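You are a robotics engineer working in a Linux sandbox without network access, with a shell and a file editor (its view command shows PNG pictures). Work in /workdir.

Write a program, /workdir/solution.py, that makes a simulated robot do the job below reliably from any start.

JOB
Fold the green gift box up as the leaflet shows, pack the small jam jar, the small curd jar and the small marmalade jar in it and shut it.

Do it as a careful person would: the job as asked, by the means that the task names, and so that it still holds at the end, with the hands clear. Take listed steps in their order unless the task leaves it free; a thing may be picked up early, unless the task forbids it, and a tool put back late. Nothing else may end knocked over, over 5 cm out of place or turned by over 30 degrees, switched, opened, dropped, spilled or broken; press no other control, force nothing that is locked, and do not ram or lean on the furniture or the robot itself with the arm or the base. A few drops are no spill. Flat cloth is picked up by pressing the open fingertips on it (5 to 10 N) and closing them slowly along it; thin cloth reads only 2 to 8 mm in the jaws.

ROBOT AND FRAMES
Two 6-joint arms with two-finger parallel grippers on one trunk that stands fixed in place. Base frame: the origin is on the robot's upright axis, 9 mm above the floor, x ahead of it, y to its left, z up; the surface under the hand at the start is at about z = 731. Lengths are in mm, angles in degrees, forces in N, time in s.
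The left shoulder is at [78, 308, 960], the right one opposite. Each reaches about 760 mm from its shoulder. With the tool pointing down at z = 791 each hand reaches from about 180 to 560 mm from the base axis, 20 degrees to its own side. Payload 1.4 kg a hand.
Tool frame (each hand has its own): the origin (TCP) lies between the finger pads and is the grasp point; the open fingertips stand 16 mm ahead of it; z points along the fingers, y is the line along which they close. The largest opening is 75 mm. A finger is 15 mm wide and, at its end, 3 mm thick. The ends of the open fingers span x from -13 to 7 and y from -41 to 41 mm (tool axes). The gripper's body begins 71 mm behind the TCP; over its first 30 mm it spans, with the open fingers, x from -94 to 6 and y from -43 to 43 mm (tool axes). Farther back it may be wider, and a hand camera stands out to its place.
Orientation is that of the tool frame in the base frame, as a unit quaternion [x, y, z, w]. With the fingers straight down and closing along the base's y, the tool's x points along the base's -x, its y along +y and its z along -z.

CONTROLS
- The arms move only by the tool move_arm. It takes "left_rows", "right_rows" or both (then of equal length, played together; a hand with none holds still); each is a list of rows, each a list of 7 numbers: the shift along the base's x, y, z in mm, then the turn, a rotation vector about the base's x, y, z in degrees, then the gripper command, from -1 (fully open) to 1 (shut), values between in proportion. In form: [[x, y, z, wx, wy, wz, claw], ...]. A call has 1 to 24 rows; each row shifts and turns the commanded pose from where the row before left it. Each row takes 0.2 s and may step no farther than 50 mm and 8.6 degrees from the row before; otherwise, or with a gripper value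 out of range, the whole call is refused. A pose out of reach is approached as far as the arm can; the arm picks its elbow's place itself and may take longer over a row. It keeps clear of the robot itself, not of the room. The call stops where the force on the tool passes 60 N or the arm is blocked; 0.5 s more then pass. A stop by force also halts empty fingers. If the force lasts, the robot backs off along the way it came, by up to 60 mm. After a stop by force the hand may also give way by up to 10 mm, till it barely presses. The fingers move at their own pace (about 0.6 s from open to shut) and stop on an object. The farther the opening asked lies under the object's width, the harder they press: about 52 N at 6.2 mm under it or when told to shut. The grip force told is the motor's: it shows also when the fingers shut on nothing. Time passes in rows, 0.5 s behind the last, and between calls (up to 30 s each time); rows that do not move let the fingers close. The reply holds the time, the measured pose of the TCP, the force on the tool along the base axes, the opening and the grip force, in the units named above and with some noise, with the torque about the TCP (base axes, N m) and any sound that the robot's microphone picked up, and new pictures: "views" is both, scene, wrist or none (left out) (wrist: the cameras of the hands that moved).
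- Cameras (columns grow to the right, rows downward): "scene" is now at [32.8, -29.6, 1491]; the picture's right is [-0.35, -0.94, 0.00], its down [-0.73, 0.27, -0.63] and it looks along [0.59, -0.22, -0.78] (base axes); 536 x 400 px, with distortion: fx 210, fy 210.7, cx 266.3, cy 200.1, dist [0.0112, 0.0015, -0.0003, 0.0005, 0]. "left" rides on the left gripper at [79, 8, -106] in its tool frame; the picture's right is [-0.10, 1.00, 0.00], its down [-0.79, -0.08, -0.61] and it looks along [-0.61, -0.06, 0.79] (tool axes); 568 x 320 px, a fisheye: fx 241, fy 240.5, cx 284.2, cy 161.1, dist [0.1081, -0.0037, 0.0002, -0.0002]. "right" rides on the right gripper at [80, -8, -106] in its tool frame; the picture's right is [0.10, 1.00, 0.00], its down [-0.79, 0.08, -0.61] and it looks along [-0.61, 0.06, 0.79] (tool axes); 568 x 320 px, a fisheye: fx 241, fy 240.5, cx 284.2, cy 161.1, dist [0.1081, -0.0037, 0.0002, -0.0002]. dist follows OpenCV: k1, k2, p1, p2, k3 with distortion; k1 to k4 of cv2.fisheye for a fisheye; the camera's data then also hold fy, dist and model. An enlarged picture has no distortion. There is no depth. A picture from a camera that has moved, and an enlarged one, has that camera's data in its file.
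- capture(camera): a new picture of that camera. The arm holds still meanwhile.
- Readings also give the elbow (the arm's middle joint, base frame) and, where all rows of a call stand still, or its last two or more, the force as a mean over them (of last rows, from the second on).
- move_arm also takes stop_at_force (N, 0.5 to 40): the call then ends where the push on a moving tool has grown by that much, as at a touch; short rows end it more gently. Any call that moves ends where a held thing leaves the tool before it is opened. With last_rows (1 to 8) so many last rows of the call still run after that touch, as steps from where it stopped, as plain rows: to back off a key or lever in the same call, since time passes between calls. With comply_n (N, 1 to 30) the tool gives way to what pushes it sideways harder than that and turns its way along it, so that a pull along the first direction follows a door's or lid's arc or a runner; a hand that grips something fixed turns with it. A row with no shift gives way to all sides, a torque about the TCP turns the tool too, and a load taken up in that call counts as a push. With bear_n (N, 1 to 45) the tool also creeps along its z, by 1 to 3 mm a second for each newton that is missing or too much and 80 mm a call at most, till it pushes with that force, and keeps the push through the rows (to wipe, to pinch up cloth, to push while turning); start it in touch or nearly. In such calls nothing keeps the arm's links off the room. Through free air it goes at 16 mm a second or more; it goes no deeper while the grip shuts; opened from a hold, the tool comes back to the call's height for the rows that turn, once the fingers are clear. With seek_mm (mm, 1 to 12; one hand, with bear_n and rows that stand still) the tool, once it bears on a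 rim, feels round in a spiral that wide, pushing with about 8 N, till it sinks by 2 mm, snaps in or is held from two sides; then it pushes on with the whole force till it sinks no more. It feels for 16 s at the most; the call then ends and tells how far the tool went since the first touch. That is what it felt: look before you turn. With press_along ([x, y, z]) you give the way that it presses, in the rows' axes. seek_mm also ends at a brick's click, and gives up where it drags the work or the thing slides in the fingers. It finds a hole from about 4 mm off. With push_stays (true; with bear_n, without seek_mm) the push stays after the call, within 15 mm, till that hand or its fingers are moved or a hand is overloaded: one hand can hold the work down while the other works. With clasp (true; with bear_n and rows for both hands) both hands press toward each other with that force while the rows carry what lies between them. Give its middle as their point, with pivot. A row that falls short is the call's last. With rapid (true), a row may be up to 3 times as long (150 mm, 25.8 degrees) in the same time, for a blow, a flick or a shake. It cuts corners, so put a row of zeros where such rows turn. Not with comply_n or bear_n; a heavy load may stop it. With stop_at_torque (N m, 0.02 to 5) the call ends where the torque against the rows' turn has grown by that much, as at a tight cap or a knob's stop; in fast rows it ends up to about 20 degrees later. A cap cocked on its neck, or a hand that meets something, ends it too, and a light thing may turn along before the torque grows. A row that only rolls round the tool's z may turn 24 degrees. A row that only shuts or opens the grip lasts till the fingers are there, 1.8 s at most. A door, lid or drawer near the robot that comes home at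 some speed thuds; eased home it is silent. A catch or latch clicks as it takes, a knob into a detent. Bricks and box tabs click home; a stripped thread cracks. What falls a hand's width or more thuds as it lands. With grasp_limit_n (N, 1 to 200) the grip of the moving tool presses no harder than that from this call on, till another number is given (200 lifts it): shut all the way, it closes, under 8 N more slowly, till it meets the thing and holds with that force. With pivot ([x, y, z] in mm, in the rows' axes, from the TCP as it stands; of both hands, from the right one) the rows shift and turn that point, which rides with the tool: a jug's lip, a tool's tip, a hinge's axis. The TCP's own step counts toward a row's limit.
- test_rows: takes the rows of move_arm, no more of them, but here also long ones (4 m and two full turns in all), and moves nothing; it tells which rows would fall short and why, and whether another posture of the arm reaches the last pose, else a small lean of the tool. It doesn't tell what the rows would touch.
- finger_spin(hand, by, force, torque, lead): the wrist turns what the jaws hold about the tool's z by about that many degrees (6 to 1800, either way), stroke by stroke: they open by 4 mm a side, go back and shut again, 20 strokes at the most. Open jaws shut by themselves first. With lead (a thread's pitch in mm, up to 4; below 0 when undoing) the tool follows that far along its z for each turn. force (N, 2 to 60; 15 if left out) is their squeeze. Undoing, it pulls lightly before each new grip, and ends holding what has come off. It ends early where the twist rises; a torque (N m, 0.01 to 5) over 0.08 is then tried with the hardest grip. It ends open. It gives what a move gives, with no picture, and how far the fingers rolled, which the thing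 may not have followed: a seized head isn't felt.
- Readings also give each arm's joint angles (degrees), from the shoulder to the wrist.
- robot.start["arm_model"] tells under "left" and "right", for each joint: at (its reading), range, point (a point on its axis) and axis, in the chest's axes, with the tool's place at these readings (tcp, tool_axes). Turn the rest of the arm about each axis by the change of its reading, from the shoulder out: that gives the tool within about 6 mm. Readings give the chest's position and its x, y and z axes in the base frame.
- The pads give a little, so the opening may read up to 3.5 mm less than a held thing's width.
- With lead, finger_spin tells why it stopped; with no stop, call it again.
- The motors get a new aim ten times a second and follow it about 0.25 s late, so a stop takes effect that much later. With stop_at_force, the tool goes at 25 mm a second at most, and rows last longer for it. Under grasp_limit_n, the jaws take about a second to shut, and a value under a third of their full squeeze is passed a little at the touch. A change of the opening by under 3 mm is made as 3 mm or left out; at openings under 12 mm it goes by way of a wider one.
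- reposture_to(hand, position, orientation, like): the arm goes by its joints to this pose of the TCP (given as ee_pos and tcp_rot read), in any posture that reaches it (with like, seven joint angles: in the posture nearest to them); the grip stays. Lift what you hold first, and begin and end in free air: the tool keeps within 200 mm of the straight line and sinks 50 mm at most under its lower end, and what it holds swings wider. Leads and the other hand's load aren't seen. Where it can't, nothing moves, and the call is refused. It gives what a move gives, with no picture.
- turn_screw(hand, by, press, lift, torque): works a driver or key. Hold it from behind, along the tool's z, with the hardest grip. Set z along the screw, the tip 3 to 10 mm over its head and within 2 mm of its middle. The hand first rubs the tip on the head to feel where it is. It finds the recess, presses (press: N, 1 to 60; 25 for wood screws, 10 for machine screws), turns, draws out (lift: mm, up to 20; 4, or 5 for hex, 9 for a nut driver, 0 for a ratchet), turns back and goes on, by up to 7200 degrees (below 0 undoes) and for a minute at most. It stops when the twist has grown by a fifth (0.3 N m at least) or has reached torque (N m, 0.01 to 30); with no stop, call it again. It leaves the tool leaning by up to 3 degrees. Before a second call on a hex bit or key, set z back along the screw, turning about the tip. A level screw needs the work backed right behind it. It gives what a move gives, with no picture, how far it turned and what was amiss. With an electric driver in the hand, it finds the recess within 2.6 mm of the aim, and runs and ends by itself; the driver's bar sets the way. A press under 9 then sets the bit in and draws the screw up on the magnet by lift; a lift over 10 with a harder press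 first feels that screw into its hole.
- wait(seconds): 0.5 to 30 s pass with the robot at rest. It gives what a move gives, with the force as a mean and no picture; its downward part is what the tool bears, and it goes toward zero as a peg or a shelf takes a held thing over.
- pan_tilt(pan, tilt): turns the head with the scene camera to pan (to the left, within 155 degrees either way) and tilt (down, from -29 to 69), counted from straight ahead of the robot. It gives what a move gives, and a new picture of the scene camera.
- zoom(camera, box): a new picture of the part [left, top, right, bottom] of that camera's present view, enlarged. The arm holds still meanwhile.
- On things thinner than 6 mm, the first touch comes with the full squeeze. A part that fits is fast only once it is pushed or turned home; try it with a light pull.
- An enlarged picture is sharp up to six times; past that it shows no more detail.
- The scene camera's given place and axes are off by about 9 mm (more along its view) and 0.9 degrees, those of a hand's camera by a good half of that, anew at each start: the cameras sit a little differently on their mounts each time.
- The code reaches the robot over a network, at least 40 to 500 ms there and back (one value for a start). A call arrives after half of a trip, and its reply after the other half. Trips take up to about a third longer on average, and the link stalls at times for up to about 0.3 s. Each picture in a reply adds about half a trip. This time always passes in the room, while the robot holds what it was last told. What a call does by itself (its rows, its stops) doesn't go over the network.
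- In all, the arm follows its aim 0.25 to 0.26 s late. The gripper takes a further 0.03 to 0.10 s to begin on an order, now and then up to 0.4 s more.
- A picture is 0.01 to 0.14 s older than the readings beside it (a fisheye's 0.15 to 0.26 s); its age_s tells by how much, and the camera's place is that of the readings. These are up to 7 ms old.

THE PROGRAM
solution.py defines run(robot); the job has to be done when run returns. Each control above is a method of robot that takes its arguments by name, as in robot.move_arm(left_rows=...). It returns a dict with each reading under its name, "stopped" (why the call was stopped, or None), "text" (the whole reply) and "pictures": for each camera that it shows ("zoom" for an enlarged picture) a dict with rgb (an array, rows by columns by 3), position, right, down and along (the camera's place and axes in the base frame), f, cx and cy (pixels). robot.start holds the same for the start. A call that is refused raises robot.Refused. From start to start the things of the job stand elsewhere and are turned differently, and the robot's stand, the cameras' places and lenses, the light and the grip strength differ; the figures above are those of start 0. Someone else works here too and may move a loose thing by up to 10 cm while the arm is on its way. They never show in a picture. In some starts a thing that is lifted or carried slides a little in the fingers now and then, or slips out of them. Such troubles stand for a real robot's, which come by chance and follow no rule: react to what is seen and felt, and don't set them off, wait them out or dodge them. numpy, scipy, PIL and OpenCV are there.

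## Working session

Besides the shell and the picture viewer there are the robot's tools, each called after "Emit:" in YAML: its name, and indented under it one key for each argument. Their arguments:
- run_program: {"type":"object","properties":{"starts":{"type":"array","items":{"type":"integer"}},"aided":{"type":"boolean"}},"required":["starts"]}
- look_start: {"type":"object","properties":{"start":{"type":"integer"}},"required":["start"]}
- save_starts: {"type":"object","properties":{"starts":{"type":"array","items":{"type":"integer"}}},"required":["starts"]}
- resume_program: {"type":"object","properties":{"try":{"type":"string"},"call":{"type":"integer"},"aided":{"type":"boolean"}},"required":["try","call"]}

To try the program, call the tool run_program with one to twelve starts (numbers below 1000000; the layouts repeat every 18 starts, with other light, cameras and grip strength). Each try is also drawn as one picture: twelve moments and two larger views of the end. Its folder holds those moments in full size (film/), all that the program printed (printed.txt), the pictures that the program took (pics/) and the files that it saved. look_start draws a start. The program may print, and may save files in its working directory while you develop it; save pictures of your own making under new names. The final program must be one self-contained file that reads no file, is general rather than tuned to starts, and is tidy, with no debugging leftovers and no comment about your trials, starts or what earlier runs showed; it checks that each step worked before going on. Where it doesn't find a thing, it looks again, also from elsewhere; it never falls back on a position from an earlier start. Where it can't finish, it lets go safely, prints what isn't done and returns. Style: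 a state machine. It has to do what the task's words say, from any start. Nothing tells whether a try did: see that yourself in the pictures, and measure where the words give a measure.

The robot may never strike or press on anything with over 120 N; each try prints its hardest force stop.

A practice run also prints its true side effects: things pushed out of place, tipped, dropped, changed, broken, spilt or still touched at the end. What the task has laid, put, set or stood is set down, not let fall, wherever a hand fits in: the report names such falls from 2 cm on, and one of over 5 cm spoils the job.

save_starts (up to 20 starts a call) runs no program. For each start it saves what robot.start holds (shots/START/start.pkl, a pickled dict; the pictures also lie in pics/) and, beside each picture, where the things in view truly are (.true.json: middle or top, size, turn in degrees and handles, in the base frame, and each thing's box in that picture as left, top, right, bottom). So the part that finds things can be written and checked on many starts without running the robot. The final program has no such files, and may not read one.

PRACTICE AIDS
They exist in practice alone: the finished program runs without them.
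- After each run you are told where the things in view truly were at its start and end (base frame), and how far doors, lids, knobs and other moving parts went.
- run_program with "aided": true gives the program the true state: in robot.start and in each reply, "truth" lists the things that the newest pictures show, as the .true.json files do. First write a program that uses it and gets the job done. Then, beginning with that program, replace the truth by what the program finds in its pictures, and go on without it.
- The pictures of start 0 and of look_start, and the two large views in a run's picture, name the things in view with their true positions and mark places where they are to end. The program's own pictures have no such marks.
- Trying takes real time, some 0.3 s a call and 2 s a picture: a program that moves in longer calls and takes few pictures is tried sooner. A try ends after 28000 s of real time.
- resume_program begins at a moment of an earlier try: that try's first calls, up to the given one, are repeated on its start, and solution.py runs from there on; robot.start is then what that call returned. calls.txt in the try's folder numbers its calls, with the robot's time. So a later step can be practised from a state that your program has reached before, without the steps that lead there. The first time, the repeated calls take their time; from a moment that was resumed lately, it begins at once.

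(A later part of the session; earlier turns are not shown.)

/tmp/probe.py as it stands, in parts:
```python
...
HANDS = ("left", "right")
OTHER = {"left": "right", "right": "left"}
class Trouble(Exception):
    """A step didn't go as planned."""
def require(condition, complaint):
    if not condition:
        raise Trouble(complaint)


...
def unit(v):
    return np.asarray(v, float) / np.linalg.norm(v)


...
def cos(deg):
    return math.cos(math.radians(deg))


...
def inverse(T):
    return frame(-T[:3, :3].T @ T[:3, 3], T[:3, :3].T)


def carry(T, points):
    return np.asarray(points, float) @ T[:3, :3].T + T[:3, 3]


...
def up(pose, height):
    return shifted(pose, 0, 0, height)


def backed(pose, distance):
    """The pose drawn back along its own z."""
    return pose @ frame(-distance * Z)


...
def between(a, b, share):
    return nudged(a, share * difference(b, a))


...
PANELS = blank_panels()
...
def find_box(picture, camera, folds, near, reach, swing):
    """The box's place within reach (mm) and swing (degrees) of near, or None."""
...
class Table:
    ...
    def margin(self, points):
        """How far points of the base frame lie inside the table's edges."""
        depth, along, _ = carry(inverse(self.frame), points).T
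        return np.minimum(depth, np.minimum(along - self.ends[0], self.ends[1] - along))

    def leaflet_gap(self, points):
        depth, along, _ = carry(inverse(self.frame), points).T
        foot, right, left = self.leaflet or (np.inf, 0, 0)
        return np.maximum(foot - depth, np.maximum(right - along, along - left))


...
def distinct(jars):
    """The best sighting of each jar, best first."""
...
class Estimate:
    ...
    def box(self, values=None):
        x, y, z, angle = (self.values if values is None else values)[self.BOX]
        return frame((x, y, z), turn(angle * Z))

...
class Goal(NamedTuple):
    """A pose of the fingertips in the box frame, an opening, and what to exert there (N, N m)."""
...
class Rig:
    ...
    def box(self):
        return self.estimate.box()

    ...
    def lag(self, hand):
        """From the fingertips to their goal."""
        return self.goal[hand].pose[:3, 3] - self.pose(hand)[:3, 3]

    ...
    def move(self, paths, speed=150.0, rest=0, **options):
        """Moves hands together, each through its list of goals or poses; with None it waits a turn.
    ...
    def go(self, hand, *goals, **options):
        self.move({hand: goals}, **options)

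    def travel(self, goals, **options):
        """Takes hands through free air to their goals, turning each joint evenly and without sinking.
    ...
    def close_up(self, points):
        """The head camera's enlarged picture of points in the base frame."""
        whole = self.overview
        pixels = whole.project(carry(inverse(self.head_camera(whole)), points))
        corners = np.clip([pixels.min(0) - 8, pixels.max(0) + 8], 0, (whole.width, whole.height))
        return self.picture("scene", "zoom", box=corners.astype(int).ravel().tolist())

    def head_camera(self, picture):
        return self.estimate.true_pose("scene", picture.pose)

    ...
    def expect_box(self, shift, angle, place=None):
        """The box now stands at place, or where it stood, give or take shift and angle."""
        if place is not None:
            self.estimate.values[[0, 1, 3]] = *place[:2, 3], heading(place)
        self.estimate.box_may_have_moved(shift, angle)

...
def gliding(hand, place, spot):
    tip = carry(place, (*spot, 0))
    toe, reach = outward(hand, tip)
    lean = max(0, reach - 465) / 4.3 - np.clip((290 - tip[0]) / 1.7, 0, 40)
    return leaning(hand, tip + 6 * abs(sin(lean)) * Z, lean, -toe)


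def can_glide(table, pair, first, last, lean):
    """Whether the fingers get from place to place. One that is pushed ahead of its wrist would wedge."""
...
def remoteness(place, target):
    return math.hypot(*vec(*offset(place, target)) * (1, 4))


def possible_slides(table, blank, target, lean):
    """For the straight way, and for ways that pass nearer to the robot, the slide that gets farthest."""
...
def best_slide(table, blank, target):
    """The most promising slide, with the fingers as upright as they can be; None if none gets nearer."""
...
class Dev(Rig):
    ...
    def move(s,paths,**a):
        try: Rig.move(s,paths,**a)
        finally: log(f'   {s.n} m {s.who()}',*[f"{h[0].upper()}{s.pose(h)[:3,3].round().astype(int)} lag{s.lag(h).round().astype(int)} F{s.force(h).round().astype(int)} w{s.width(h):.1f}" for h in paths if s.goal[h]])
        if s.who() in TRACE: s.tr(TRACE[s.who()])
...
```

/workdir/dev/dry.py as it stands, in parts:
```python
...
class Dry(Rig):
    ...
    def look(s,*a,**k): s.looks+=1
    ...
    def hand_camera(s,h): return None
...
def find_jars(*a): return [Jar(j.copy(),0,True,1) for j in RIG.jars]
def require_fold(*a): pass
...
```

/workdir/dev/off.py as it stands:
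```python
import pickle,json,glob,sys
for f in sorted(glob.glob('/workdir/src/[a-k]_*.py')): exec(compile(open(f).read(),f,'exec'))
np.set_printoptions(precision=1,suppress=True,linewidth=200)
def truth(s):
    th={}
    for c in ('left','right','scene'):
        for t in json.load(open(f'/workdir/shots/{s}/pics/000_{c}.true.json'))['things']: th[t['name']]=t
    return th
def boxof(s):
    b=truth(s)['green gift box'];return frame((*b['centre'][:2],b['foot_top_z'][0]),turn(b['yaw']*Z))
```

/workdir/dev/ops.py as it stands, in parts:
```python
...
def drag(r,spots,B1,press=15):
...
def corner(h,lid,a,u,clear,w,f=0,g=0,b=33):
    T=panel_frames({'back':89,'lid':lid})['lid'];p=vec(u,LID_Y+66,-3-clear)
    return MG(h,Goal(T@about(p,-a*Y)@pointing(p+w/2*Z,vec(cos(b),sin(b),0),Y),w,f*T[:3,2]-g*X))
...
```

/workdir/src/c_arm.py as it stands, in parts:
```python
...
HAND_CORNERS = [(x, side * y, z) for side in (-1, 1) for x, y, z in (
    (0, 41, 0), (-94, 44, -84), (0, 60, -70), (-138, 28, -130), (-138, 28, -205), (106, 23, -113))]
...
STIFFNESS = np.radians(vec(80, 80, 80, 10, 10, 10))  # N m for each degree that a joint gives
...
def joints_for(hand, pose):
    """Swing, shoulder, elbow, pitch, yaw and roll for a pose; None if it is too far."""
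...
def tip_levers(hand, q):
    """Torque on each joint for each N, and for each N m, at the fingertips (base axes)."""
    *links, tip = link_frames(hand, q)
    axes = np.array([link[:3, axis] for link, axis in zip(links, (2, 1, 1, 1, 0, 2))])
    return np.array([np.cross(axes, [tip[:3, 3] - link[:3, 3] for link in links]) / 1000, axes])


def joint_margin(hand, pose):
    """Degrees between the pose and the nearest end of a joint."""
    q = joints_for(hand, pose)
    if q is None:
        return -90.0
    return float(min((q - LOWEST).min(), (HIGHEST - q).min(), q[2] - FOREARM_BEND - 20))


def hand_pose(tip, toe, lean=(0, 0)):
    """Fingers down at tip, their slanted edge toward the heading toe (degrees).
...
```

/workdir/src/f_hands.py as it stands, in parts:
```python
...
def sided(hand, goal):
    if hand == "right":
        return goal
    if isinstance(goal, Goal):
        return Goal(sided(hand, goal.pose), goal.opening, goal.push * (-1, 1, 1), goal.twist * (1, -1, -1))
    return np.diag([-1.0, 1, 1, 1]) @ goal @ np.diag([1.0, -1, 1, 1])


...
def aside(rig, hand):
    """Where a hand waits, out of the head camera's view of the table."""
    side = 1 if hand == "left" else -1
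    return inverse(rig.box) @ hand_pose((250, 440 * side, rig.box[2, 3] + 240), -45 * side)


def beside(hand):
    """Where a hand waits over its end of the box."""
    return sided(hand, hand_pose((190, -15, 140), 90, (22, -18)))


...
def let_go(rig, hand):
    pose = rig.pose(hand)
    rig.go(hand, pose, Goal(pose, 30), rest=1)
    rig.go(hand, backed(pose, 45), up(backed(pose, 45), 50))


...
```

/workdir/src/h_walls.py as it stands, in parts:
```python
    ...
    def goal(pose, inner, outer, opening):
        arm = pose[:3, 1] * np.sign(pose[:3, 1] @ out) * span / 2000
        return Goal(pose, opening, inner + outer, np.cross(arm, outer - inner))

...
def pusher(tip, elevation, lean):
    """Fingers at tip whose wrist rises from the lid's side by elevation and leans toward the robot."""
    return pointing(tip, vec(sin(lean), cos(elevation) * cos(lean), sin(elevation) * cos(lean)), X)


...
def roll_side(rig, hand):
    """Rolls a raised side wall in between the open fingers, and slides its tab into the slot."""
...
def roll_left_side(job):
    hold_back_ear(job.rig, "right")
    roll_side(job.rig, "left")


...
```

```bash
cd /workdir && cat src/d_table.py; sed -n '/^def blank_panels/,/^PANELS/p' src/a_geom.py | grep -E '"[a-z ]+"|f"' | cut -c1-90
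```

```text
# ---------------------------------------------------------------- the table and what is on it

TABLE_GUESS = 735.0  # height of the table top until it has been measured
CELL = 5.0
GRID = np.stack(np.meshgrid(np.arange(50, 1000, CELL), np.arange(-800, 800, CELL), indexing="ij"), -1)
IN_FRONT = (abs(GRID - (500, 0)) < (200, 450)).all(-1)
JAR_RADIUS, JAR_HEIGHT, LABEL_RADIUS = 21.5, 40.0, 14.5


def top_view(picture, camera, height):
    """The colours of GRID at a height, and which of its cells the picture holds."""
    points = carry(inverse(camera), at_height(GRID.reshape(-1, 2), height))
    pixels = picture.project(points).reshape(GRID.shape)
    return picture.colours(pixels), picture.holds(pixels, 1)


def seen_at(picture, camera, pixels, height):
    """The points at a height that the pixels show."""
    rays = picture.rays(pixels) @ camera[:3, :3].T
    return camera[:3, 3] + rays * (height - camera[2, 3]) / np.minimum(rays[:, 2:], -0.2)


def colours_in_front(picture):
    rgb, held = top_view(picture, picture.pose, TABLE_GUESS)
    return rgb[held & IN_FRONT]


def white_balance(picture):
    """The gains that make the table top a light grey."""
    rgb = colours_in_front(picture)
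    level = np.percentile(rgb.mean(1), 85)
    rgb = rgb[rgb.max(1) < 250]
    white = np.median(rgb[rgb.min(1) >= np.percentile(rgb.min(1), 90)], 0)
    return 205 / level * white.mean() / white


def card_greenness(pictures):
    rgb = np.concatenate([colours_in_front(picture) for picture in pictures])
    values = greenness(rgb[rgb[:, 1] > 60])
    require(np.any(values > 0.06), "nothing green is in view")
    return float(np.median(values[values > 0.06]))


def grown(mask, cells):
    return cv2.dilate(mask.astype(np.uint8), cv2.getStructuringElement(cv2.MORPH_ELLIPSE, (2 * cells + 1,) * 2))


def draw_box(place, folds, eye, size, corner):
    """What the box hides of the table from an eye, on a map whose first cell lies at corner."""
    drawn = np.zeros(size, np.uint8)
    for outline in box_outlines(folds):
        rays = carry(place, outline) - eye
        cells = (eye[:2] + rays[:, :2] * (place[2, 3] - eye[2]) / rays[:, 2:] - corner) / CELL
        cv2.fillPoly(drawn, [np.round(cells[:, ::-1] * 8).astype(np.int32)], 1, shift=3)
    return drawn


def find_box(picture, camera, folds, near, reach, swing):
    """The box's place within reach (mm) and swing (degrees) of near, or None."""
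    rgb, held = top_view(picture, camera, near[2, 3])
    votes = np.where(picture.is_card(rgb), 1, -1 * (rgb.max(-1) > 90)) * held
    votes, best, place = np.pad(votes.astype(np.float32), 66), 0.4, None
    within = (np.linalg.norm(GRID - near[:2, 3], axis=-1) < reach).astype(np.uint8)
    for angle in range(-swing, swing + 1, 3):
        turned = near @ frame(axes=turn(angle * Z))
        shape = draw_box(turned, folds, camera[:3, 3], (133, 133), near[:2, 3] - 66 * CELL)
        scores = cv2.matchTemplate(votes, (2.0 * shape - grown(shape, 4)).astype(np.float32), cv2.TM_CCORR)
        _, score, _, (column, row) = cv2.minMaxLoc(scores / shape.sum(), within)
        if score > best:
            best, place = score, frame((*GRID[row, column], near[2, 3]), turned[:3, :3])
    return place


class Table:
    """The table's near edge, its ends and the leaflet that stands on it.

    Its frame has x pointing across the table from the near edge, and y along that edge.
    """

    def __init__(self, picture, camera, blank):
        rgb, held = top_view(picture, camera, blank[2, 3])
        shown = held & (grown(draw_box(blank, {}, camera[:3, 3], held.shape, GRID[0, 0]), 3) == 0)
        rgb, cells = cv2.blur(rgb, (3, 3))[shown], at_height(GRID[shown], 0)
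        grey = np.ptp(rgb, axis=1) < 0.08 * rgb.max(1) + 8
        votes = np.where(grey | (rgb.min(1) > 175), rgb.min(1) > 115, -1)
        marks = np.arange(-1000, 1000, CELL)

        def near_edge(angle):
            counts = np.histogram(cells @ vec(cos(angle), sin(angle), 0), marks, weights=votes)[0]
            rise = np.convolve(counts, [1] * 5 + [-1] * 5, "same")
            return rise.max(), marks[rise.argmax()] + 5, angle

        _, distance, angle = max(map(near_edge, range(-50, 51)))
        self.frame = frame(axes=turn(angle * Z)) @ frame(distance * X)
        depth, along, _ = carry(inverse(self.frame), cells).T
        band = (depth > 15) & (depth < 400)
        total = np.cumsum(np.histogram(along[band], marks, weights=np.minimum(votes, 0.3)[band])[0] - 0.1)
        last = np.argmax(total - np.minimum.accumulate(total))
        self.ends = marks[np.argmin(total[:last + 1]) + 1], marks[last]
        drawn = picture.is_card(rgb) & (depth > 250) & (along > self.ends[0] + 150) & (along < self.ends[1] - 150)
        self.leaflet = None
        if drawn.sum() > 50:
            foot = np.percentile(depth[drawn], 2)
            right, left = np.percentile(along[drawn & (depth < foot + 110)], (1, 99))
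            self.leaflet = foot - 40, right - 35, left + 55

    def margin(self, points):
        """How far points of the base frame lie inside the table's edges."""
        depth, along, _ = carry(inverse(self.frame), points).T
        return np.minimum(depth, np.minimum(along - self.ends[0], self.ends[1] - along))

    def leaflet_gap(self, points):
        depth, along, _ = carry(inverse(self.frame), points).T
        foot, right, left = self.leaflet or (np.inf, 0, 0)
        return np.maximum(foot - depth, np.maximum(right - along, along - left))


class Jar(NamedTuple):
    middle: np.ndarray
    hue: float
    upright: bool  # the round label on its lid is seen lying level
    fit: float


def circle_through(points):
    """The centre of the circle that fits points of a plane, and their distances from it."""
    centre = np.linalg.lstsq(at_height(2 * points, 1.0), (points ** 2).sum(1), rcond=None)[0][:2]
    return centre, np.linalg.norm(points - centre, axis=1)


def jar_outline(picture, camera, middle):
    ring = [(JAR_RADIUS * cos(angle), JAR_RADIUS * sin(angle)) for angle in range(0, 360, 15)]
    rims = np.concatenate([at_height(ring, z) for z in (-JAR_HEIGHT / 2, JAR_HEIGHT / 2)])
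    return cv2.convexHull(picture.project(carry(inverse(camera), middle + rims)).astype(np.float32))


def jar_of_patch(picture, camera, height, patch, holes, hue):
    """The jar that a coloured patch with holes would be."""
    def middle_of(outline):
        moments = cv2.moments(outline)
        pixel = vec(moments["m10"], moments["m01"]) / (moments["m00"] + 1e-9)
        return seen_at(picture, camera, pixel, height + JAR_HEIGHT / 2)[0]

    seen = cv2.convexHull(patch.astype(np.float32))
    middle, upright = middle_of(seen), False
    middle += middle - middle_of(jar_outline(picture, camera, middle))
    for hole in holes:
        centre, radii = circle_through(seen_at(picture, camera, hole, height + JAR_HEIGHT)[:, :2])
        if abs(radii.mean() - LABEL_RADIUS) < 3.5 and radii.std() < 1.2:
            middle, upright = vec(*centre, height + JAR_HEIGHT / 2), True
    expected = jar_outline(picture, camera, middle)
    common, _ = cv2.intersectConvexConvex(seen, expected)
    return Jar(middle, hue, upright, common / (cv2.contourArea(seen) + cv2.contourArea(expected) - common))


def find_jars(picture, camera, height):
    """The red, orange and yellow jars that stand at a height."""
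    hue, saturation, value = cv2.split(cv2.cvtColor(cv2.GaussianBlur(picture.rgb, (3, 3), 0), cv2.COLOR_RGB2HSV))
    jars = []
    for tint, least in itertools.product(range(-12, 61, 8), (0.2, 0.33, 0.46)):
        mask = (abs(wrap(hue - tint)) < 13) & (saturation > least) & (saturation * value > 16)
        contours, tree = cv2.findContours(mask.astype(np.uint8), cv2.RETR_CCOMP, cv2.CHAIN_APPROX_NONE)
        large = [(index, contour) for index, contour in enumerate(contours) if cv2.contourArea(contour) > 60]
        for index, patch in large:
            if tree[0, index, 3] < 0:
                holes = [hole for number, hole in large if tree[0, number, 3] == index]
                tone = float(np.median(wrap(hue[patch[:, 0, 1], patch[:, 0, 0]])))
                jars.append(jar_of_patch(picture, camera, height, patch, holes, tone))
    return distinct([jar for jar in jars if jar.fit > (0.25 if jar.upright else 0.55)])


def ranged(picture, camera, middle):
    """Where a jar that is taken to be at middle is, by the size of the label on its lid; None without one."""
    spokes, steps = vec(*[(cos(angle), sin(angle), 0) for angle in range(0, 360, 10)]), np.arange(9, 20, 0.3)
    eye, top = camera[:3, 3], middle + JAR_HEIGHT / 2 * Z
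    for _ in range(3):
        pixels = picture.project(carry(inverse(camera), top + np.kron(spokes, steps[:, None])))
        red, _, blue = picture.colours(pixels).T
        radii, _ = steepest_rise((red - 1.3 * blue).reshape(len(spokes), -1), steps)
        rim = (top + spokes * radii[:, None])[:, :2]
        for count in (36, 30, 26, 26):
            centre, radii = circle_through(rim[:count])
            rim = rim[np.argsort(abs(np.linalg.norm(rim - centre, axis=1) - np.median(radii)))]
        top = eye + (vec(*centre, top[2]) - eye) * LABEL_RADIUS / radii.mean()
    return top - JAR_HEIGHT / 2 * Z if radii.std() < 0.5 else None


def distinct(jars):
    """The best sighting of each jar, best first."""
    kept = []
    for jar in sorted(jars, key=lambda jar: -jar.fit - jar.upright):
        if all(np.linalg.norm(jar.middle - other.middle) > 35 for other in kept):
            kept.append(jar)
    return kept
        "bottom": ("table", (0, -HALF_Y), X, both_halves([(HALF_X, -HALF_Y), (HALF_X, HALF
        "front": ("table", (0, -HALF_Y), -X, both_halves(
        "back": ("bottom", (0, HALF_Y), X, both_halves([(90.3, HALF_Y), (90.3, LID_Y)])),
        "lid": ("back", (0, LID_Y), X, both_halves([(82.5, LID_Y), (82.5, FLAP_Y)])),
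        "flap": ("lid", (0, FLAP_Y), X, both_halves(
    for side, s in (("left", -1), ("right", 1)):
            panels[f"{side} {name}"] = (parent, (s * hinge, 0), -s * Y,
        add("front ear", "front", EAR_X, [(x, -y) for x, y in ear])
        add("back ear", "back", EAR_X, ear)
        add("wing", "lid", WING_X, wing)
        add("outer", "bottom", HALF_X, [(HALF_X, 52.2), (TOP_X, 52.2), (TOP_X, -52.2), (HA
        add("top", f"{side} outer", TOP_X, [(TOP_X, 48.2), (INNER_X, 48), (INNER_X, -48), 
        add("inner", f"{side} top", INNER_X, inner)
```

```bash
cd /workdir && c() { sed -E 's/ +/ /g; s/\[ /[/g; s/ (rbe|lfe|lbe|rfe|ro|lo|rt|lt|ri|li|front|back)=(8[0-9]|9[0-9])\b//g' | grep -v release | cut -c1-170; }; grep -B7 -A10 'holds no jar' runs/110_start3/log.txt | c; echo; grep -B3 -A10 'has gone' runs/110_start16/log.txt | c; grep -m1 'STATE.*CLEAR' runs/110_start16/log.txt | c;  echo; awk '/STATE.* TUCK/{p=1} p' runs/110_start4/log.txt | c | grep -vE 'press|lift_off' | head -48; for k in 3 15 16 17; do grep -E 'look (glance|look_at_lid|find_box)' runs/110_start$k/log.txt | tail -5 | c | sed -E 's/err.*\] //'; done
```

```text
 412 m take_jar R[425 -89 51] lag[1 1 2] F[0 0 0] w74.6
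 413 m take_jar R[425 -89 51] lag[1 1 2] F[0 0 1] w74.6
 414 m take_jar R[425 -89 52] lag[1 1 1] F[0 0 2] w74.6
 415 m take_jar R[426 -89 17] lag[0 1 1] F[0 0 -1] w74.6
 416 m take_jar R[425 -89 16] lag[1 1 2] F[0 0 -1] w42.2
 ! 417 stopped in row 4 (right hand): the held thing left the tool; the commanded pose is now the measured one
 418 m pack_jar R[51 -3 107] lag[1 0 -1] F[0 0 -1] w0.0
!! Trying to pack the jars: the right hand holds no jar.
STATE 425 PACK box 426 10 -89 flap=17 lid=-33 jam[419, 56, 760] cur[433, 10, 760] mar[346, -418, 757]
 426 m find_box_again L[-431 -172 238] lag[-1 2 2] F[0 0 1] w67.2 R[446 -166 241] lag[2 -2 -1] F[1 0 -1] w14.1

 19 m set_down L[-465 -77 79] lag[0 0 -1] F[0 0 1] w52.8
 20 m jars_on_table L[-460 -175 240] lag[0 -1 0] F[0 0 2] w52.8 R[390 57 241] lag[0 -1 -1] F[0 0 0] w74.9
 24 m take_jar R[199 243 78] lag[2 -1 0] F[0 0 0] w74.9
!! Trying to stand the jars aside: the jar has gone.
STATE 32 CLEAR box 303 -53 -105 jam[351, 414, 754] cur[557, 137, 754] mar[420, -319, 754]
 plan [395. 0.] -175 [400. 0.] -90 table 200 1 [-640. 600.] [451. -247. 158.]
STATE 7 CLEAR box 303 -53 -105 jam[340, 307, 754] cur[557, 137, 754] mar[489, -309, 754]

STATE 452 TUCK box 433 1 -92 lw=87 flap=67 lid=36 rw=87
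 453 m tuck_flap L[-193 -14 140] lag[3 -1 0] F[0 0 0] w0.0 R[192 -16 139] lag[-2 1 1] F[0 1 0] w69.6
 > 454 box 433 1 -92 rw=87 lw=87
 459 m tuck_flap R[26 -13 159] lag[2 -2 1] F[0 0 0] w69.6
 > 460 box 433 1 -92 lw=87 flap=67 lid=36 rw=87
 461 look tuck_flap r #82 113/130 err[-4.2 -2.5] -0.9 lid=35/36 flap=68/67
 462 m tuck_flap R[28 -13 135] lag[0 -2 0] F[-1 0 -1] w66.4 L[-92 -11 59] lag[4 7 7] F[1 0 -26] w0.0
 > 463 box 433 1 -92 lw=87 flap=67 lid=36 rw=87
 464 m tuck_flap R[29 -17 115] lag[-1 0 2] F[0 1 0] w66.4 L[-92 -12 59] lag[4 8 7] F[1 0 -26] w0.0
 > 465 box 433 1 -92 lw=88 flap=81 lid=42 rw=88
 466 m tuck_flap R[30 -11 105] lag[-2 0 2] F[0 2 -1] w61.6 L[-91 -13 59] lag[3 9 7] F[0 -1 -25] w0.0
 > 467 box 433 1 -92 lw=89 flap=101 lid=45 rw=88
 468 m tuck_flap R[31 -10 97] lag[-3 5 6] F[0 3 -1] w48.8 L[-91 -13 59] lag[3 9 7] F[0 -2 -25] w0.0
 > 469 box 433 1 -92 lw=89 flap=117 lid=51 rw=88
 470 look glance l #83 140/212 err[-11.4 0.9] -1.0 lid=54/51 flap=104/117
 471 look glance r #85 84/111 err[-2.7 -4.3] -1.2 lid=47/51 flap=110/117
 472 m tuck_flap R[31 -17 77] lag[-3 3 6] F[1 1 0] w48.8 L[-91 -13 59] lag[3 9 7] F[0 -2 -25] w0.0
 > 473 box 433 1 -92 lw=89 flap=118 lid=65 rw=88
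 474 m tuck_flap R[28 -23 87] lag[0 -9 -7] F[-2 -2 -6] w55.2 L[-91 -11 59] lag[3 7 7] F[1 1 -26] w0.0
 > 475 box 433 1 -92 lw=89 flap=106 lid=60 rw=88
 476 m tuck_flap R[26 -24 71] lag[2 -10 -5] F[-1 -1 -6] w55.2 L[-92 -11 59] lag[4 7 7] F[1 0 -26] w0.0
 > 477 box 433 1 -92 lw=89 lid=78 flap=99 rw=89
 478 m tuck_flap R[28 -28 66] lag[0 -7 -1] F[-1 -1 -15] w55.2 L[-92 -11 59] lag[4 7 7] F[0 0 -26] w0.0
 > 479 box 433 1 -92 lw=89 lid=81 flap=98 rw=89
 480 m tuck_flap R[26 -21 71] lag[2 -6 -5] F[-1 0 -3] w65.6
 > 481 box 433 1 -92 lw=89 lid=81 flap=97 rw=89
 486 m look_at_lid L[-190 -16 140] lag[0 1 0] F[0 0 0] w0.0 R[190 -14 139] lag[0 -1 1] F[0 0 1] w65.6
 487 look look_at_lid l #87 155/166 err[-3.3 -3.3] -0.4 lid=81 flap=103
 488 look look_at_lid r #91 163/175 err[-3.1 -2.9] -0.8 lid=80 flap=103
!! Trying to tuck the flap in: the lid panel stands at 80 degrees.
STATE 496 TUCK box 433 1 -92 rw=89 lw=89
 497 m find_box_again L[-431 -202 241] lag[-1 1 -1] F[-1 0 -1] w14.0 R[446 -159 239] lag[0 1 1] F[0 0 1] w74.4
 499 look find_box_again s #95 186/206 err[-2.4 -2.6] -0.5
 500 m tuck_flap L[-189 -15 140] lag[-1 0 0] F[1 1 -2] w14.0 R[192 -15 138] lag[-2 0 2] F[-1 0 -1] w74.4
 > 501 box 433 1 -92 rw=89 lw=89 lid=81 flap=98
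 506 m raise_lid R[94 -28 57] lag[1 -1 0] F[0 0 0] w0.0
 507 m raise_lid R[124 -28 109] lag[1 2 1] F[2 0 1] w0.0
 508 m tuck_flap R[27 -18 132] lag[1 0 -2] F[-1 1 -1] w69.6
 > 509 box 433 1 -92 lw=89 lid=80 flap=98 rw=89
 510 look tuck_flap r #97 117/165 err[-4.7 -4.6] -1.0 lid=51/80 flap=107/98
 511 m tuck_flap R[29 -21 97] lag[-1 1 2] F[0 1 0] w52.8 L[-92 -11 59] lag[4 7 7] F[1 0 -26] w0.0
 > 512 box 433 1 -92 lw=89 lid=80 flap=98 rw=89
 513 m tuck_flap R[28 -22 104] lag[0 -3 -1] F[0 0 -1] w68.4 L[-92 -11 59] lag[4 7 7] F[1 -1 -26] w0.0
 > 514 box 433 1 -92 lw=89 lid=80 flap=98 rw=89
 515 m tuck_flap R[28 -9 95] lag[0 -9 -1] F[0 0 1] w61.6 L[-93 -12 59] lag[5 8 7] F[1 -1 -26] w0.0
 > 516 box 433 1 -92 lw=89 lid=80 rw=89 flap=98
 517 m tuck_flap R[30 -3 92] lag[-2 -8 -1] F[0 0 0] w49.2 L[-92 -12 59] lag[4 8 7] F[1 -2 -26] w0.0
 > 518 box 433 1 -92 lw=89 lid=80 rw=89 flap=98
 515 look glance l #98 121/196 -1.5 lid=54/52 flap=103/118
 516 look glance r #100 94/110 -1.4 lid=49/52 flap=116/118
 532 look look_at_lid l #101 195/200 -0.7 lid=90/92 flap=90/88
 533 look look_at_lid r #105 197/204 -1.1 lid=89/92 flap=90/88
 536 look find_box_again s #109 214/284 -1.2 lid=88
 439 look glance l #80 169/237 -0.8 lid=53/52 flap=104/112
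 440 look glance r #82 67/98 -0.8 lid=52/52 flap=113/112
 456 look look_at_lid l #84 195/205 -0.1 lid=89 flap=90
 457 look look_at_lid r #88 166/179 -0.3 lid=88 flap=87
 460 look find_box_again s #92 255/316 -0.3 lid=89
 467 look glance l #83 120/194 -0.6 lid=53/51 flap=103/116
 468 look glance r #85 66/97 -0.9 lid=49/51 flap=114/116
 484 look look_at_lid l #87 175/192 0.5 lid=88 flap=90
 485 look look_at_lid r #91 188/202 0.2 lid=89 flap=90
 488 look find_box_again s #95 257/292 -0.1 lid=89
 472 look glance l #87 155/226 -0.8 lid=54/52 flap=104/114
 473 look glance r #89 67/84 -0.5 lid=50/52 flap=115/114
 489 look look_at_lid l #90 183/193 0.2 lid=88 flap=90
 490 look look_at_lid r #94 179/188 -0.0 lid=88 flap=90
 493 look find_box_again s #98 286/303 0.0 lid=90
```

```bash
cd /workdir && cat > dev/c.sh <<'E'
#!/bin/bash
sed -E 's/ +/ /g; s/\[ /[/g; s/ (rbe|lfe|lbe|rfe|ro|lo|rt|lt|ri|li|front|back)=(8[0-9]|9[0-9])( |$)/\3/g;s/ (rbe|lfe|lbe|rfe|ro|lo|rt|lt|ri|li|front|back)=(8[0-9]|9[0-9])( |$)/\3/g' | grep -v release | cut -c1-${1:-170}
E
chmod +x dev/c.sh; tail -14 runs/110_start4/log.txt | dev/c.sh | grep -v lift_off; awk '/^STATE 425/{p=1} /STATE.*WINGS/{print;p=0} p' runs/110_start3/log.txt | dev/c.sh | awk 'NR<8 || /STATE/'; grep -h 'STATE.*WINGS' runs/110*/log.txt | dev/c.sh; ls runs/110_start3
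```

```text
 > 528 box 433 1 -92 lw=89 rfe=89 flap=88 lid=92 rw=89
 529 m tuck_flap R[38 -50 63] lag[2 3 -3] F[-1 1 -3] w64.4
 > 530 box 433 1 -92 lw=89 front=89 flap=88 lid=92 rw=89
 535 m look_at_lid L[-192 -14 139] lag[2 -1 1] F[0 0 0] w0.0 R[190 -15 140] lag[0 0 0] F[0 0 1] w64.8
 536 look look_at_lid l #103 154/165 err[-2.1 -3.4] -0.8 lid=83/92 flap=102/88
 537 look look_at_lid r #107 168/175 err[-2.5 -2.8] -1.0 lid=84/92 flap=102/88
STATE 537 CHECK box 433 1 -92 ro=90 lw=89 rw=89 lid=92 flap=88
 538 m find_box_again L[-432 -204 242] lag[1 0 -2] F[0 0 1] w0.0 R[447 -157 243] lag[0 0 -3] F[0 0 0] w64.8
 540 look find_box_again s #111 214/233 err[-2.9 -3. ] -0.6 lid=81
END 540 None box 433 1 -92 lfe=89 cpu 183
STATE 425 PACK box 426 10 -89 flap=17 lid=-33 rfe=89 jam[419, 56, 760] cur[433, 10, 760] mar[346, -418, 757]
 426 m find_box_again L[-431 -172 238] lag[-1 2 2] F[0 0 1] w67.2 R[446 -166 241] lag[2 -2 -1] F[1 0 -1] w14.1
 428 look find_box_again s #79 382/391 err[-10.7 -4.6] -1.1
 429 m jars_on_table L[-433 -168 237] lag[-1 2 3] F[0 0 2] w67.2 R[443 -164 240] lag[2 -1 0] F[1 0 -1] w14.1
 433 m take_jar R[422 -91 78] lag[1 1 0] F[0 0 -2] w74.6
 435 m take_jar R[420 -91 53] lag[1 1 0] F[0 0 -2] w74.6
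 436 m take_jar R[420 -91 19] lag[1 2 0] F[0 0 -2] w74.6
STATE 447 WINGS box 426 10 -89 lid=-33 flap=17 lo=90 jam[419, 56, 760] cur[433, 10, 760] mar[422, -36, 760]
STATE 371 WINGS box 408 6 -89 li=86 lid=-33 flap=13 jam[415, 5, 766] cur[397, 57, 766] mar[401, -45, 766]
STATE 399 WINGS box 395 -8 -85 ri=86 lid=-34 flap=12 jam[383, 41, 757] cur[400, -4, 757] mar[392, -58, 757]
STATE 404 WINGS box 394 -14 -88 ri=86 lid=-36 flap=16 jam[384, 37, 760] cur[399, -12, 760] mar[387, -62, 760]
STATE 447 WINGS box 426 10 -89 lid=-33 flap=17 lo=90 jam[419, 56, 760] cur[433, 10, 760] mar[422, -36, 760]
STATE 402 WINGS box 424 2 -92 ri=86 lid=-31 flap=15 jam[417, 53, 763] cur[428, 3, 763] mar[413, -50, 763]
STATE 430 WINGS box 408 0 -88 ri=86 lid=-34 flap=18 jam[400, 44, 763] cur[413, 0, 763] mar[402, -47, 763]
calls.txt
film
film.png
log.txt
looks.pkl
pics
printed.txt
solution.py
states.pkl
```

```bash
cd /workdir && python3 - <<'E'
import sys;sys.path.insert(0,'dev');from ed import F
f=F('d_table')
f.rep('''    require(np.any(values > 0.06), "nothing green is in view")
    return float(np.median(values[values > 0.06]))''','''    return float(np.median(np.r_[values[values > 0.06], CARD_GREEN]))''')
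f.rep('''"""The box's place within reach (mm) and swing (degrees) of near, or None."""''','''"""How well the box is seen at best within reach (mm) and swing (degrees) of near, and its place there."""''')
f.rep("66), 0.4, None","66), 0.0, near").rep("turned[:3, :3])\n    return place","turned[:3, :3])\n    return best, place")
f=F('b_');f.rep("card=0.12","card=CARD_GREEN").rep("class Picture:","CARD_GREEN = 0.12  # the box's greenness until it has been measured\n\n\nclass Picture:")
f=F('e_')
f.rep("rig.go(hand, Goal(up(pose, 80), 0), up(pose, 14))","rig.go(hand, Goal(backed(up(pose, 14), 70), 0), up(pose, 14))")
f.rep('''def aside(rig, hand):
    """Where a hand waits, out of the head camera's view of the table."""
    side = 1 if hand == "left" else -1
    return inverse(rig.box) @ hand_pose((250, 440 * side, rig.box[2, 3] + 240), -45 * side)''','''def aside(rig, hand, x=250, y=440, toe=-45):
    """Where a hand waits, out of the head camera's view of the table."""
    side = 1 if hand == "left" else -1
    return inverse(rig.box) @ hand_pose((x, y * side, rig.box[2, 3] + 240), toe * side)''')
f.rep('''    def hand_camera(self, hand):
        return self.box @ self.pose(hand) @ self.mount[hand]
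''','''    def view(self, camera):
        """A new picture, and its camera's true pose."""
        picture = self.picture(camera)
        if camera == "scene":
            return picture, self.head_camera(picture)
        return picture, self.box @ self.pose(camera) @ self.mount[camera]
''')
f.cut("def find_box_again",None,'''def search_box(rig, camera, shapes):
    """Takes the hands aside, and finds where the box stands and which of the shapes (sets of folds) it has."""
    rig.travel({hand: aside(rig, hand) for hand in HANDS})
    view, flat = rig.view(camera), max(map(abs, rig.folds.values())) < 40
    sightings = [(*find_box(*view, folds, rig.box, *((500, 180) if flat else (200, 87))), folds) for folds in shapes]
    score, place, folds = max(sightings, key=lambda sighting: sighting[0])
    require(score > 0.4, "the box isn't in view")
    rig.folds = dict(folds)
    rig.expect_box(10, 4, place)
    unsure = [name for name in PANELS if np.ptp([shape[name] for shape in shapes]) > 10]
    rig.look(camera, *unsure, doubt=8, otherwise=[shape for shape in shapes if shape != folds])
''')

f=F('g_')
f.cut("def can_glide","class Slide",'''def can_glide(table, pair, first, last, style):
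    """Whether the fingers get the blank from place to place.

    One that is pushed ahead of its wrist would wedge, and the notch doesn't keep the other one in its corner.
    """
    tips, notched = [], any(spot[0] == 0 for spot, _ in pair)
    for hand, (spot, _) in zip(HANDS, pair):
        pose = gliding(hand, last, spot)
        tips.append(pose[:3, 3])
        if (joint_margin(hand, pose) < 4 or pose[2, 2] > -cos(style.lean) or pose[0, 3] < 245
                or table.margin(tips[-1]) < 20 or table.leaflet_gap(carry(pose, HAND_CORNERS)).min() < 10):
            return False
        levers = tip_levers(hand, joints_for(hand, pose))[0]
        sinking, step = (levers[:, 2] / STIFFNESS) @ levers, carry(last, (*spot, 0)) - carry(first, (*spot, 0))
        length = np.linalg.norm(step)
        if (sinking @ step > sinking[2] * (style.wedge * length + 1)
                or notched and np.sign(spot[0]) * step @ last[:3, 0] > 0.2 * length + 1):
            return False
    return tips[0][1] - tips[1][1] > 215


class Style(NamedTuple):
    """How far gliding fingers may lean and sink, and how much nearer that has to bring the blank."""
    lean: float
    wedge: float
    price: float


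STYLES = Style(17, 0.42, 0), Style(27, 0.5, 12), Style(38, 0.7, 35)


''')
f.rep("possible_slides(table, blank, target, lean):\n    \"\"\"For","possible_slides(table, blank, target, style):\n    \"\"\"For").rep("first, last, lean):\n                    break","first, last, style):\n                    break")
f.cut("def best_slide","def spanned_by",'''def best_slide(table, blank, target):
    """The slide that promises most together with the next one; None if none gets nearer."""
    best, least = None, math.inf
    for style in STYLES:
        for slide in possible_slides(table, blank, target, style) if least > style.price else ():
            if slide.remaining < remoteness(blank, target) - 8:
                after = [following.remaining for following in possible_slides(table, slide.path[-1], target, style)]
                prospect = min(after + [slide.remaining]) + 0.2 * slide.remaining + style.price
                if prospect < least:
                    best, least = slide, prospect
    return best


''')
f.cut("    floor = {hand","    place = (spanned_by",'''    floor, drag = {hand: -rig.lag(hand)[2] for hand in HANDS}, dict.fromkeys(HANDS, 2.0)

    def glide(place, ways):
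        """Each finger learns from its lag how hard the table drags at it."""
        goals = {}
        for hand, way in ways.items():
            seated = pose(hand, place, 1)
            inward, down = unit((seated - pose(hand, place, 0))[:3, 3]), 2.8 - 0.8 * (rig.box[0, :3] @ way)
            goals[hand] = [Goal(up(seated, floor[hand]), push=drag[hand] * way + inward - down * Z)]
        rig.move(goals, speed=60)
        for hand, way in ways.items():
            drag[hand] = np.clip(drag[hand] + 0.09 * rig.lag(hand) @ way, 0.2, 7)

    places = path[:1] + [between(a, b, share) for a, b in zip(path, path[1:]) for share in (0.5, 1)]
    for place in places:
        steps = {hand: (pose(hand, place, 1) - rig.goal[hand].pose)[:3, 3] * (1, 1, 0) for hand in HANDS}
        ways = {hand: step / max(3, np.linalg.norm(step)) for hand, step in steps.items()}
        for _ in range(4):
            glide(place, ways)
            if max(rig.lag(hand) @ ways[hand] for hand in HANDS) < (4 if place is places[-1] else 10):
                break
''')

f=F('h_')
f.rep("    require_fold(rig, name, 11, 60)","    require_fold(rig, name, 11, 105)")
f.rep('''    rig, hand, other = job.rig, "right", "left"
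    hold = pusher((-30, 31''','''    rig, hand, other = job.rig, "right", "left"
    if rig.folds["front"] > 75:
        return
    hold = pusher((-30, 31''')
f.rep('''    hold, entry = pusher((0, -24, 4)''','''    if rig.folds["back"] > 70:
        return
    hold, entry = pusher((0, -24, 4)''')
f.rep('''    over_lid = [waypoint''','''    if remoteness(rig.box, target) < 30:
        return
    over_lid = [waypoint''')
f.rep('''    let_go(rig, other)
    rig.go(other, beside(other))
    rim = sided(hand, hand_pose((85, 0, 66), 15, (0, -10)))
    rig.go(hand, Goal(up(rim, 25), 0), up(rim, 8))''','''    let_go(rig, other)
    rig.go(other, beside(other))


def lock_side(rig, hand):
    """Presses on a rolled wall, so that its tab clicks home."""
    rim = sided(hand, hand_pose((85, 0, 66), 15, (0, -10)))
    rig.go(hand, Goal(up(rim, 40), 0), up(rim, 8))''')
f.cut("def roll_left_side",None,'''def roll_left_side(job):
    finish_side(job.rig, "left", hold_back_ear)


def roll_right_side(job):
    finish_side(job.rig, "right", hold_front)


def finish_side(rig, hand, hold):
    if rig.folds[f"{hand} outer"] < 78:
        rig.travel({OTHER[hand]: beside(OTHER[hand])})
        hold(rig, OTHER[hand])
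        roll_side(rig, hand)
    lock_side(rig, hand)
''')

f=F('i_')
f.cut("def jars_on_table","def grasp_comfort",'''def count_jars(rig, table, count):
    """The middles of count jars, seen from the head and the hands. The hands then wait elsewhere, if they hide one."""
    jars = []

    def add(picture, camera):
        return distinct(jars + [jar for jar in find_jars(picture, camera, rig.box[2, 3])
                                if table.margin(jar.middle) > 0 and jar.middle[0] < 850])

    for waiting in ((), (330, 230, 40)):
        rig.travel({hand: aside(rig, hand, *waiting) for hand in HANDS})
        for along in np.linspace(table.ends[0], table.ends[1] - 500, 3):
            strip = list(itertools.product((0, 520), (along, along + 500), rig.box[2:3, 3]))
            picture = rig.close_up(carry(table.frame, strip))
            jars = add(picture, rig.head_camera(picture))
        for hand in HANDS:
            if len(jars) < count:
                jars = add(*rig.view(hand))
        if len(jars) >= count:
            return [jar.middle for jar in jars[:count]]
    raise Trouble("a jar isn't in view")


''')
E
grep -n "hand_camera\|in_box\|jars_on_table\|find_box_again" src/*.py dev/*.py | cut -c1-140; cat dev/dry.py | head -40
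```

```text
src/e_rig.py:255:    def hand_camera(self, hand):
src/f_hands.py:80:def find_box_again(rig, *free):
src/i_jars.py:14:def in_box(rig, jar):
src/i_jars.py:18:def jars_on_table(rig, table, count):
src/i_jars.py:25:                                if table.margin(jar.middle) > 0 and jar.middle[0] < 850 and not in_box(rig, jar)])
src/i_jars.py:32:            jars = add(rig.picture(hand), rig.hand_camera(hand))
src/i_jars.py:58:    picture, camera = rig.picture(hand), rig.hand_camera(hand)
src/i_jars.py:60:            if np.linalg.norm(jar.middle - middle) < 130 and not in_box(rig, jar)
src/i_jars.py:145:        jars = jars_on_table(job.rig, job.table, JAR_COUNT - len(job.filled))
src/k_main.py:10:    find_box_again(rig)
src/k_main.py:20:    find_box_again(job.rig, "lid")
src/k_main.py:79:                find_box_again(self.rig)
dev/dry.py:33:    def hand_camera(s,h): return None
dev/dry.py:62:def jars_on_table(rig,table,count):
dev/dry.py:63:    rig.travel({hand: aside(rig, hand) for hand in HANDS});return [j.copy() for j in rig.jars if not in_box(rig,Jar(j,0,True,1
dev/dry.py:67:def find_box_again(rig,*a): rig.travel({hand: aside(rig, hand) for hand in HANDS})
# kinematic dry run: python3 dev/dry.py "0,1,2" [until] [v]
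exec(open('/workdir/dev/off.py').read())
import re
src=open('/workdir/dev/chk.py').read();exec(src[src.index('def hand_parts'):src.index('def check')])
from scipy.spatial import cKDTree
TAB={0:(288,-6.5,-70,440,-295,102),1:(307,-7,-107,442,-380,7),2:(287,-13.5,-55,470,-171,233),3:(315,-7.5,50,430,-125,275),4:(280,-4,-75,470,-291,116),5:(220,1.5,68,510,-140,250),6:(280,-10,-75,465,-250,153),7:(352,13.5,-25,470,-275,130),8:(272,-13.5,25,455,-88,305),9:(290,-10.5,-30,473,-219,180),10:(245,-3,15,494,-200,190),11:(192,12,90,459,20,420),12:(297,-1,130,505,-75,335),13:(120,-32,200,498,44,450),14:(310,12.5,97,468,-63,335),15:(232,5,120,430,-190,210),16:(195,0,0,447,-215,185),17:(210,-12,82,478,-98,305)}
LAY=pickle.load(open('/workdir/dev/layouts.pkl','rb'))
def obj(C,d): o=C.__new__(C);o.__dict__.update(d);return o
def table_of(s):
    d,a,c,f,r,l=TAB[s];return obj(Table,dict(frame=frame(axes=turn(a*Z))@frame(d*X),ends=(c-620,c+620),leaflet=(f,r,l)))
_P={}
def parts(h,w):
    k=(h,round(w/5)*5)
    if k not in _P: _P[k]=np.concatenate(list(hand_parts(k[1],1 if h=='right' else -1).values()))[::3]
    return _P[k]
def who():
    f=sys._getframe(2)
    while f.f_code.co_name in('go','move','travel','settle','call','work','play'): f=f.f_back
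    return f'{f.f_code.co_name}:{f.f_lineno}'
class Dry(Rig):
    def __init__(s,k):
        s.estimate=Estimate();B,_,jars=LAY[k];s.estimate.values[:4]=*B[:3,3],heading(B)
        s.jars=[vec(*j,B[2,3]+20) for j in jars];s.folds=dict.fromkeys(PANELS,0.);s.clicks=0;s.table=table_of(k)
        s.trim={h:np.zeros(6) for h in HANDS};s.lead={h:np.zeros(6) for h in HANDS};s.goal=dict.fromkeys(HANDS)
        s.aim={h:s.box@aside(s,h) for h in HANDS};s.opening=dict.fromkeys(HANDS,75.);s.wanted={h:joints_for(h,s.aim[h]) for h in HANDS}
        s.at=dict(s.aim);s.op=dict(s.opening);s.held={};s.notes=[];s.rows=0;s.calls=0;s.looks=0;s.tracks=[]
    def reading(s,h): return s.at[h]
    def width(s,h): return 66 if sys._getframe(1).f_code.co_name=='prise_up' else 42.4 if h in s.held else max(s.op[h],3)
    def aim_for(s,h,g): s.wanted[h]=s.joints(h,g.pose);return link_frames(h,s.wanted[h])[-1]
    def glance(s,*a): pass
    def look(s,*a,**k): s.looks+=1
    def picture(s,*a,**k): return None
    def hand_camera(s,h): return None
    def call(s,control,**a):
        w=who();worst={};s.calls+=1
        def note(k,v,lim):
            if v<lim: worst[k]=min(worst.get(k,99),v)
        hs=[h for h in HANDS if h+'_rows' in a]
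        for rows in zip(*[a[h+'_rows'] for h in hs]):
            s.rows+=1Traceback (most recent call last):
  File "<stdin>", line 9, in <module>
  File "/workdir/dev/ed.py", line 5, in rep
    assert a in s.s,a
           ^^^^^^^^
AssertionError: rig.go(hand, Goal(up(pose, 80), 0), up(pose, 14))
```

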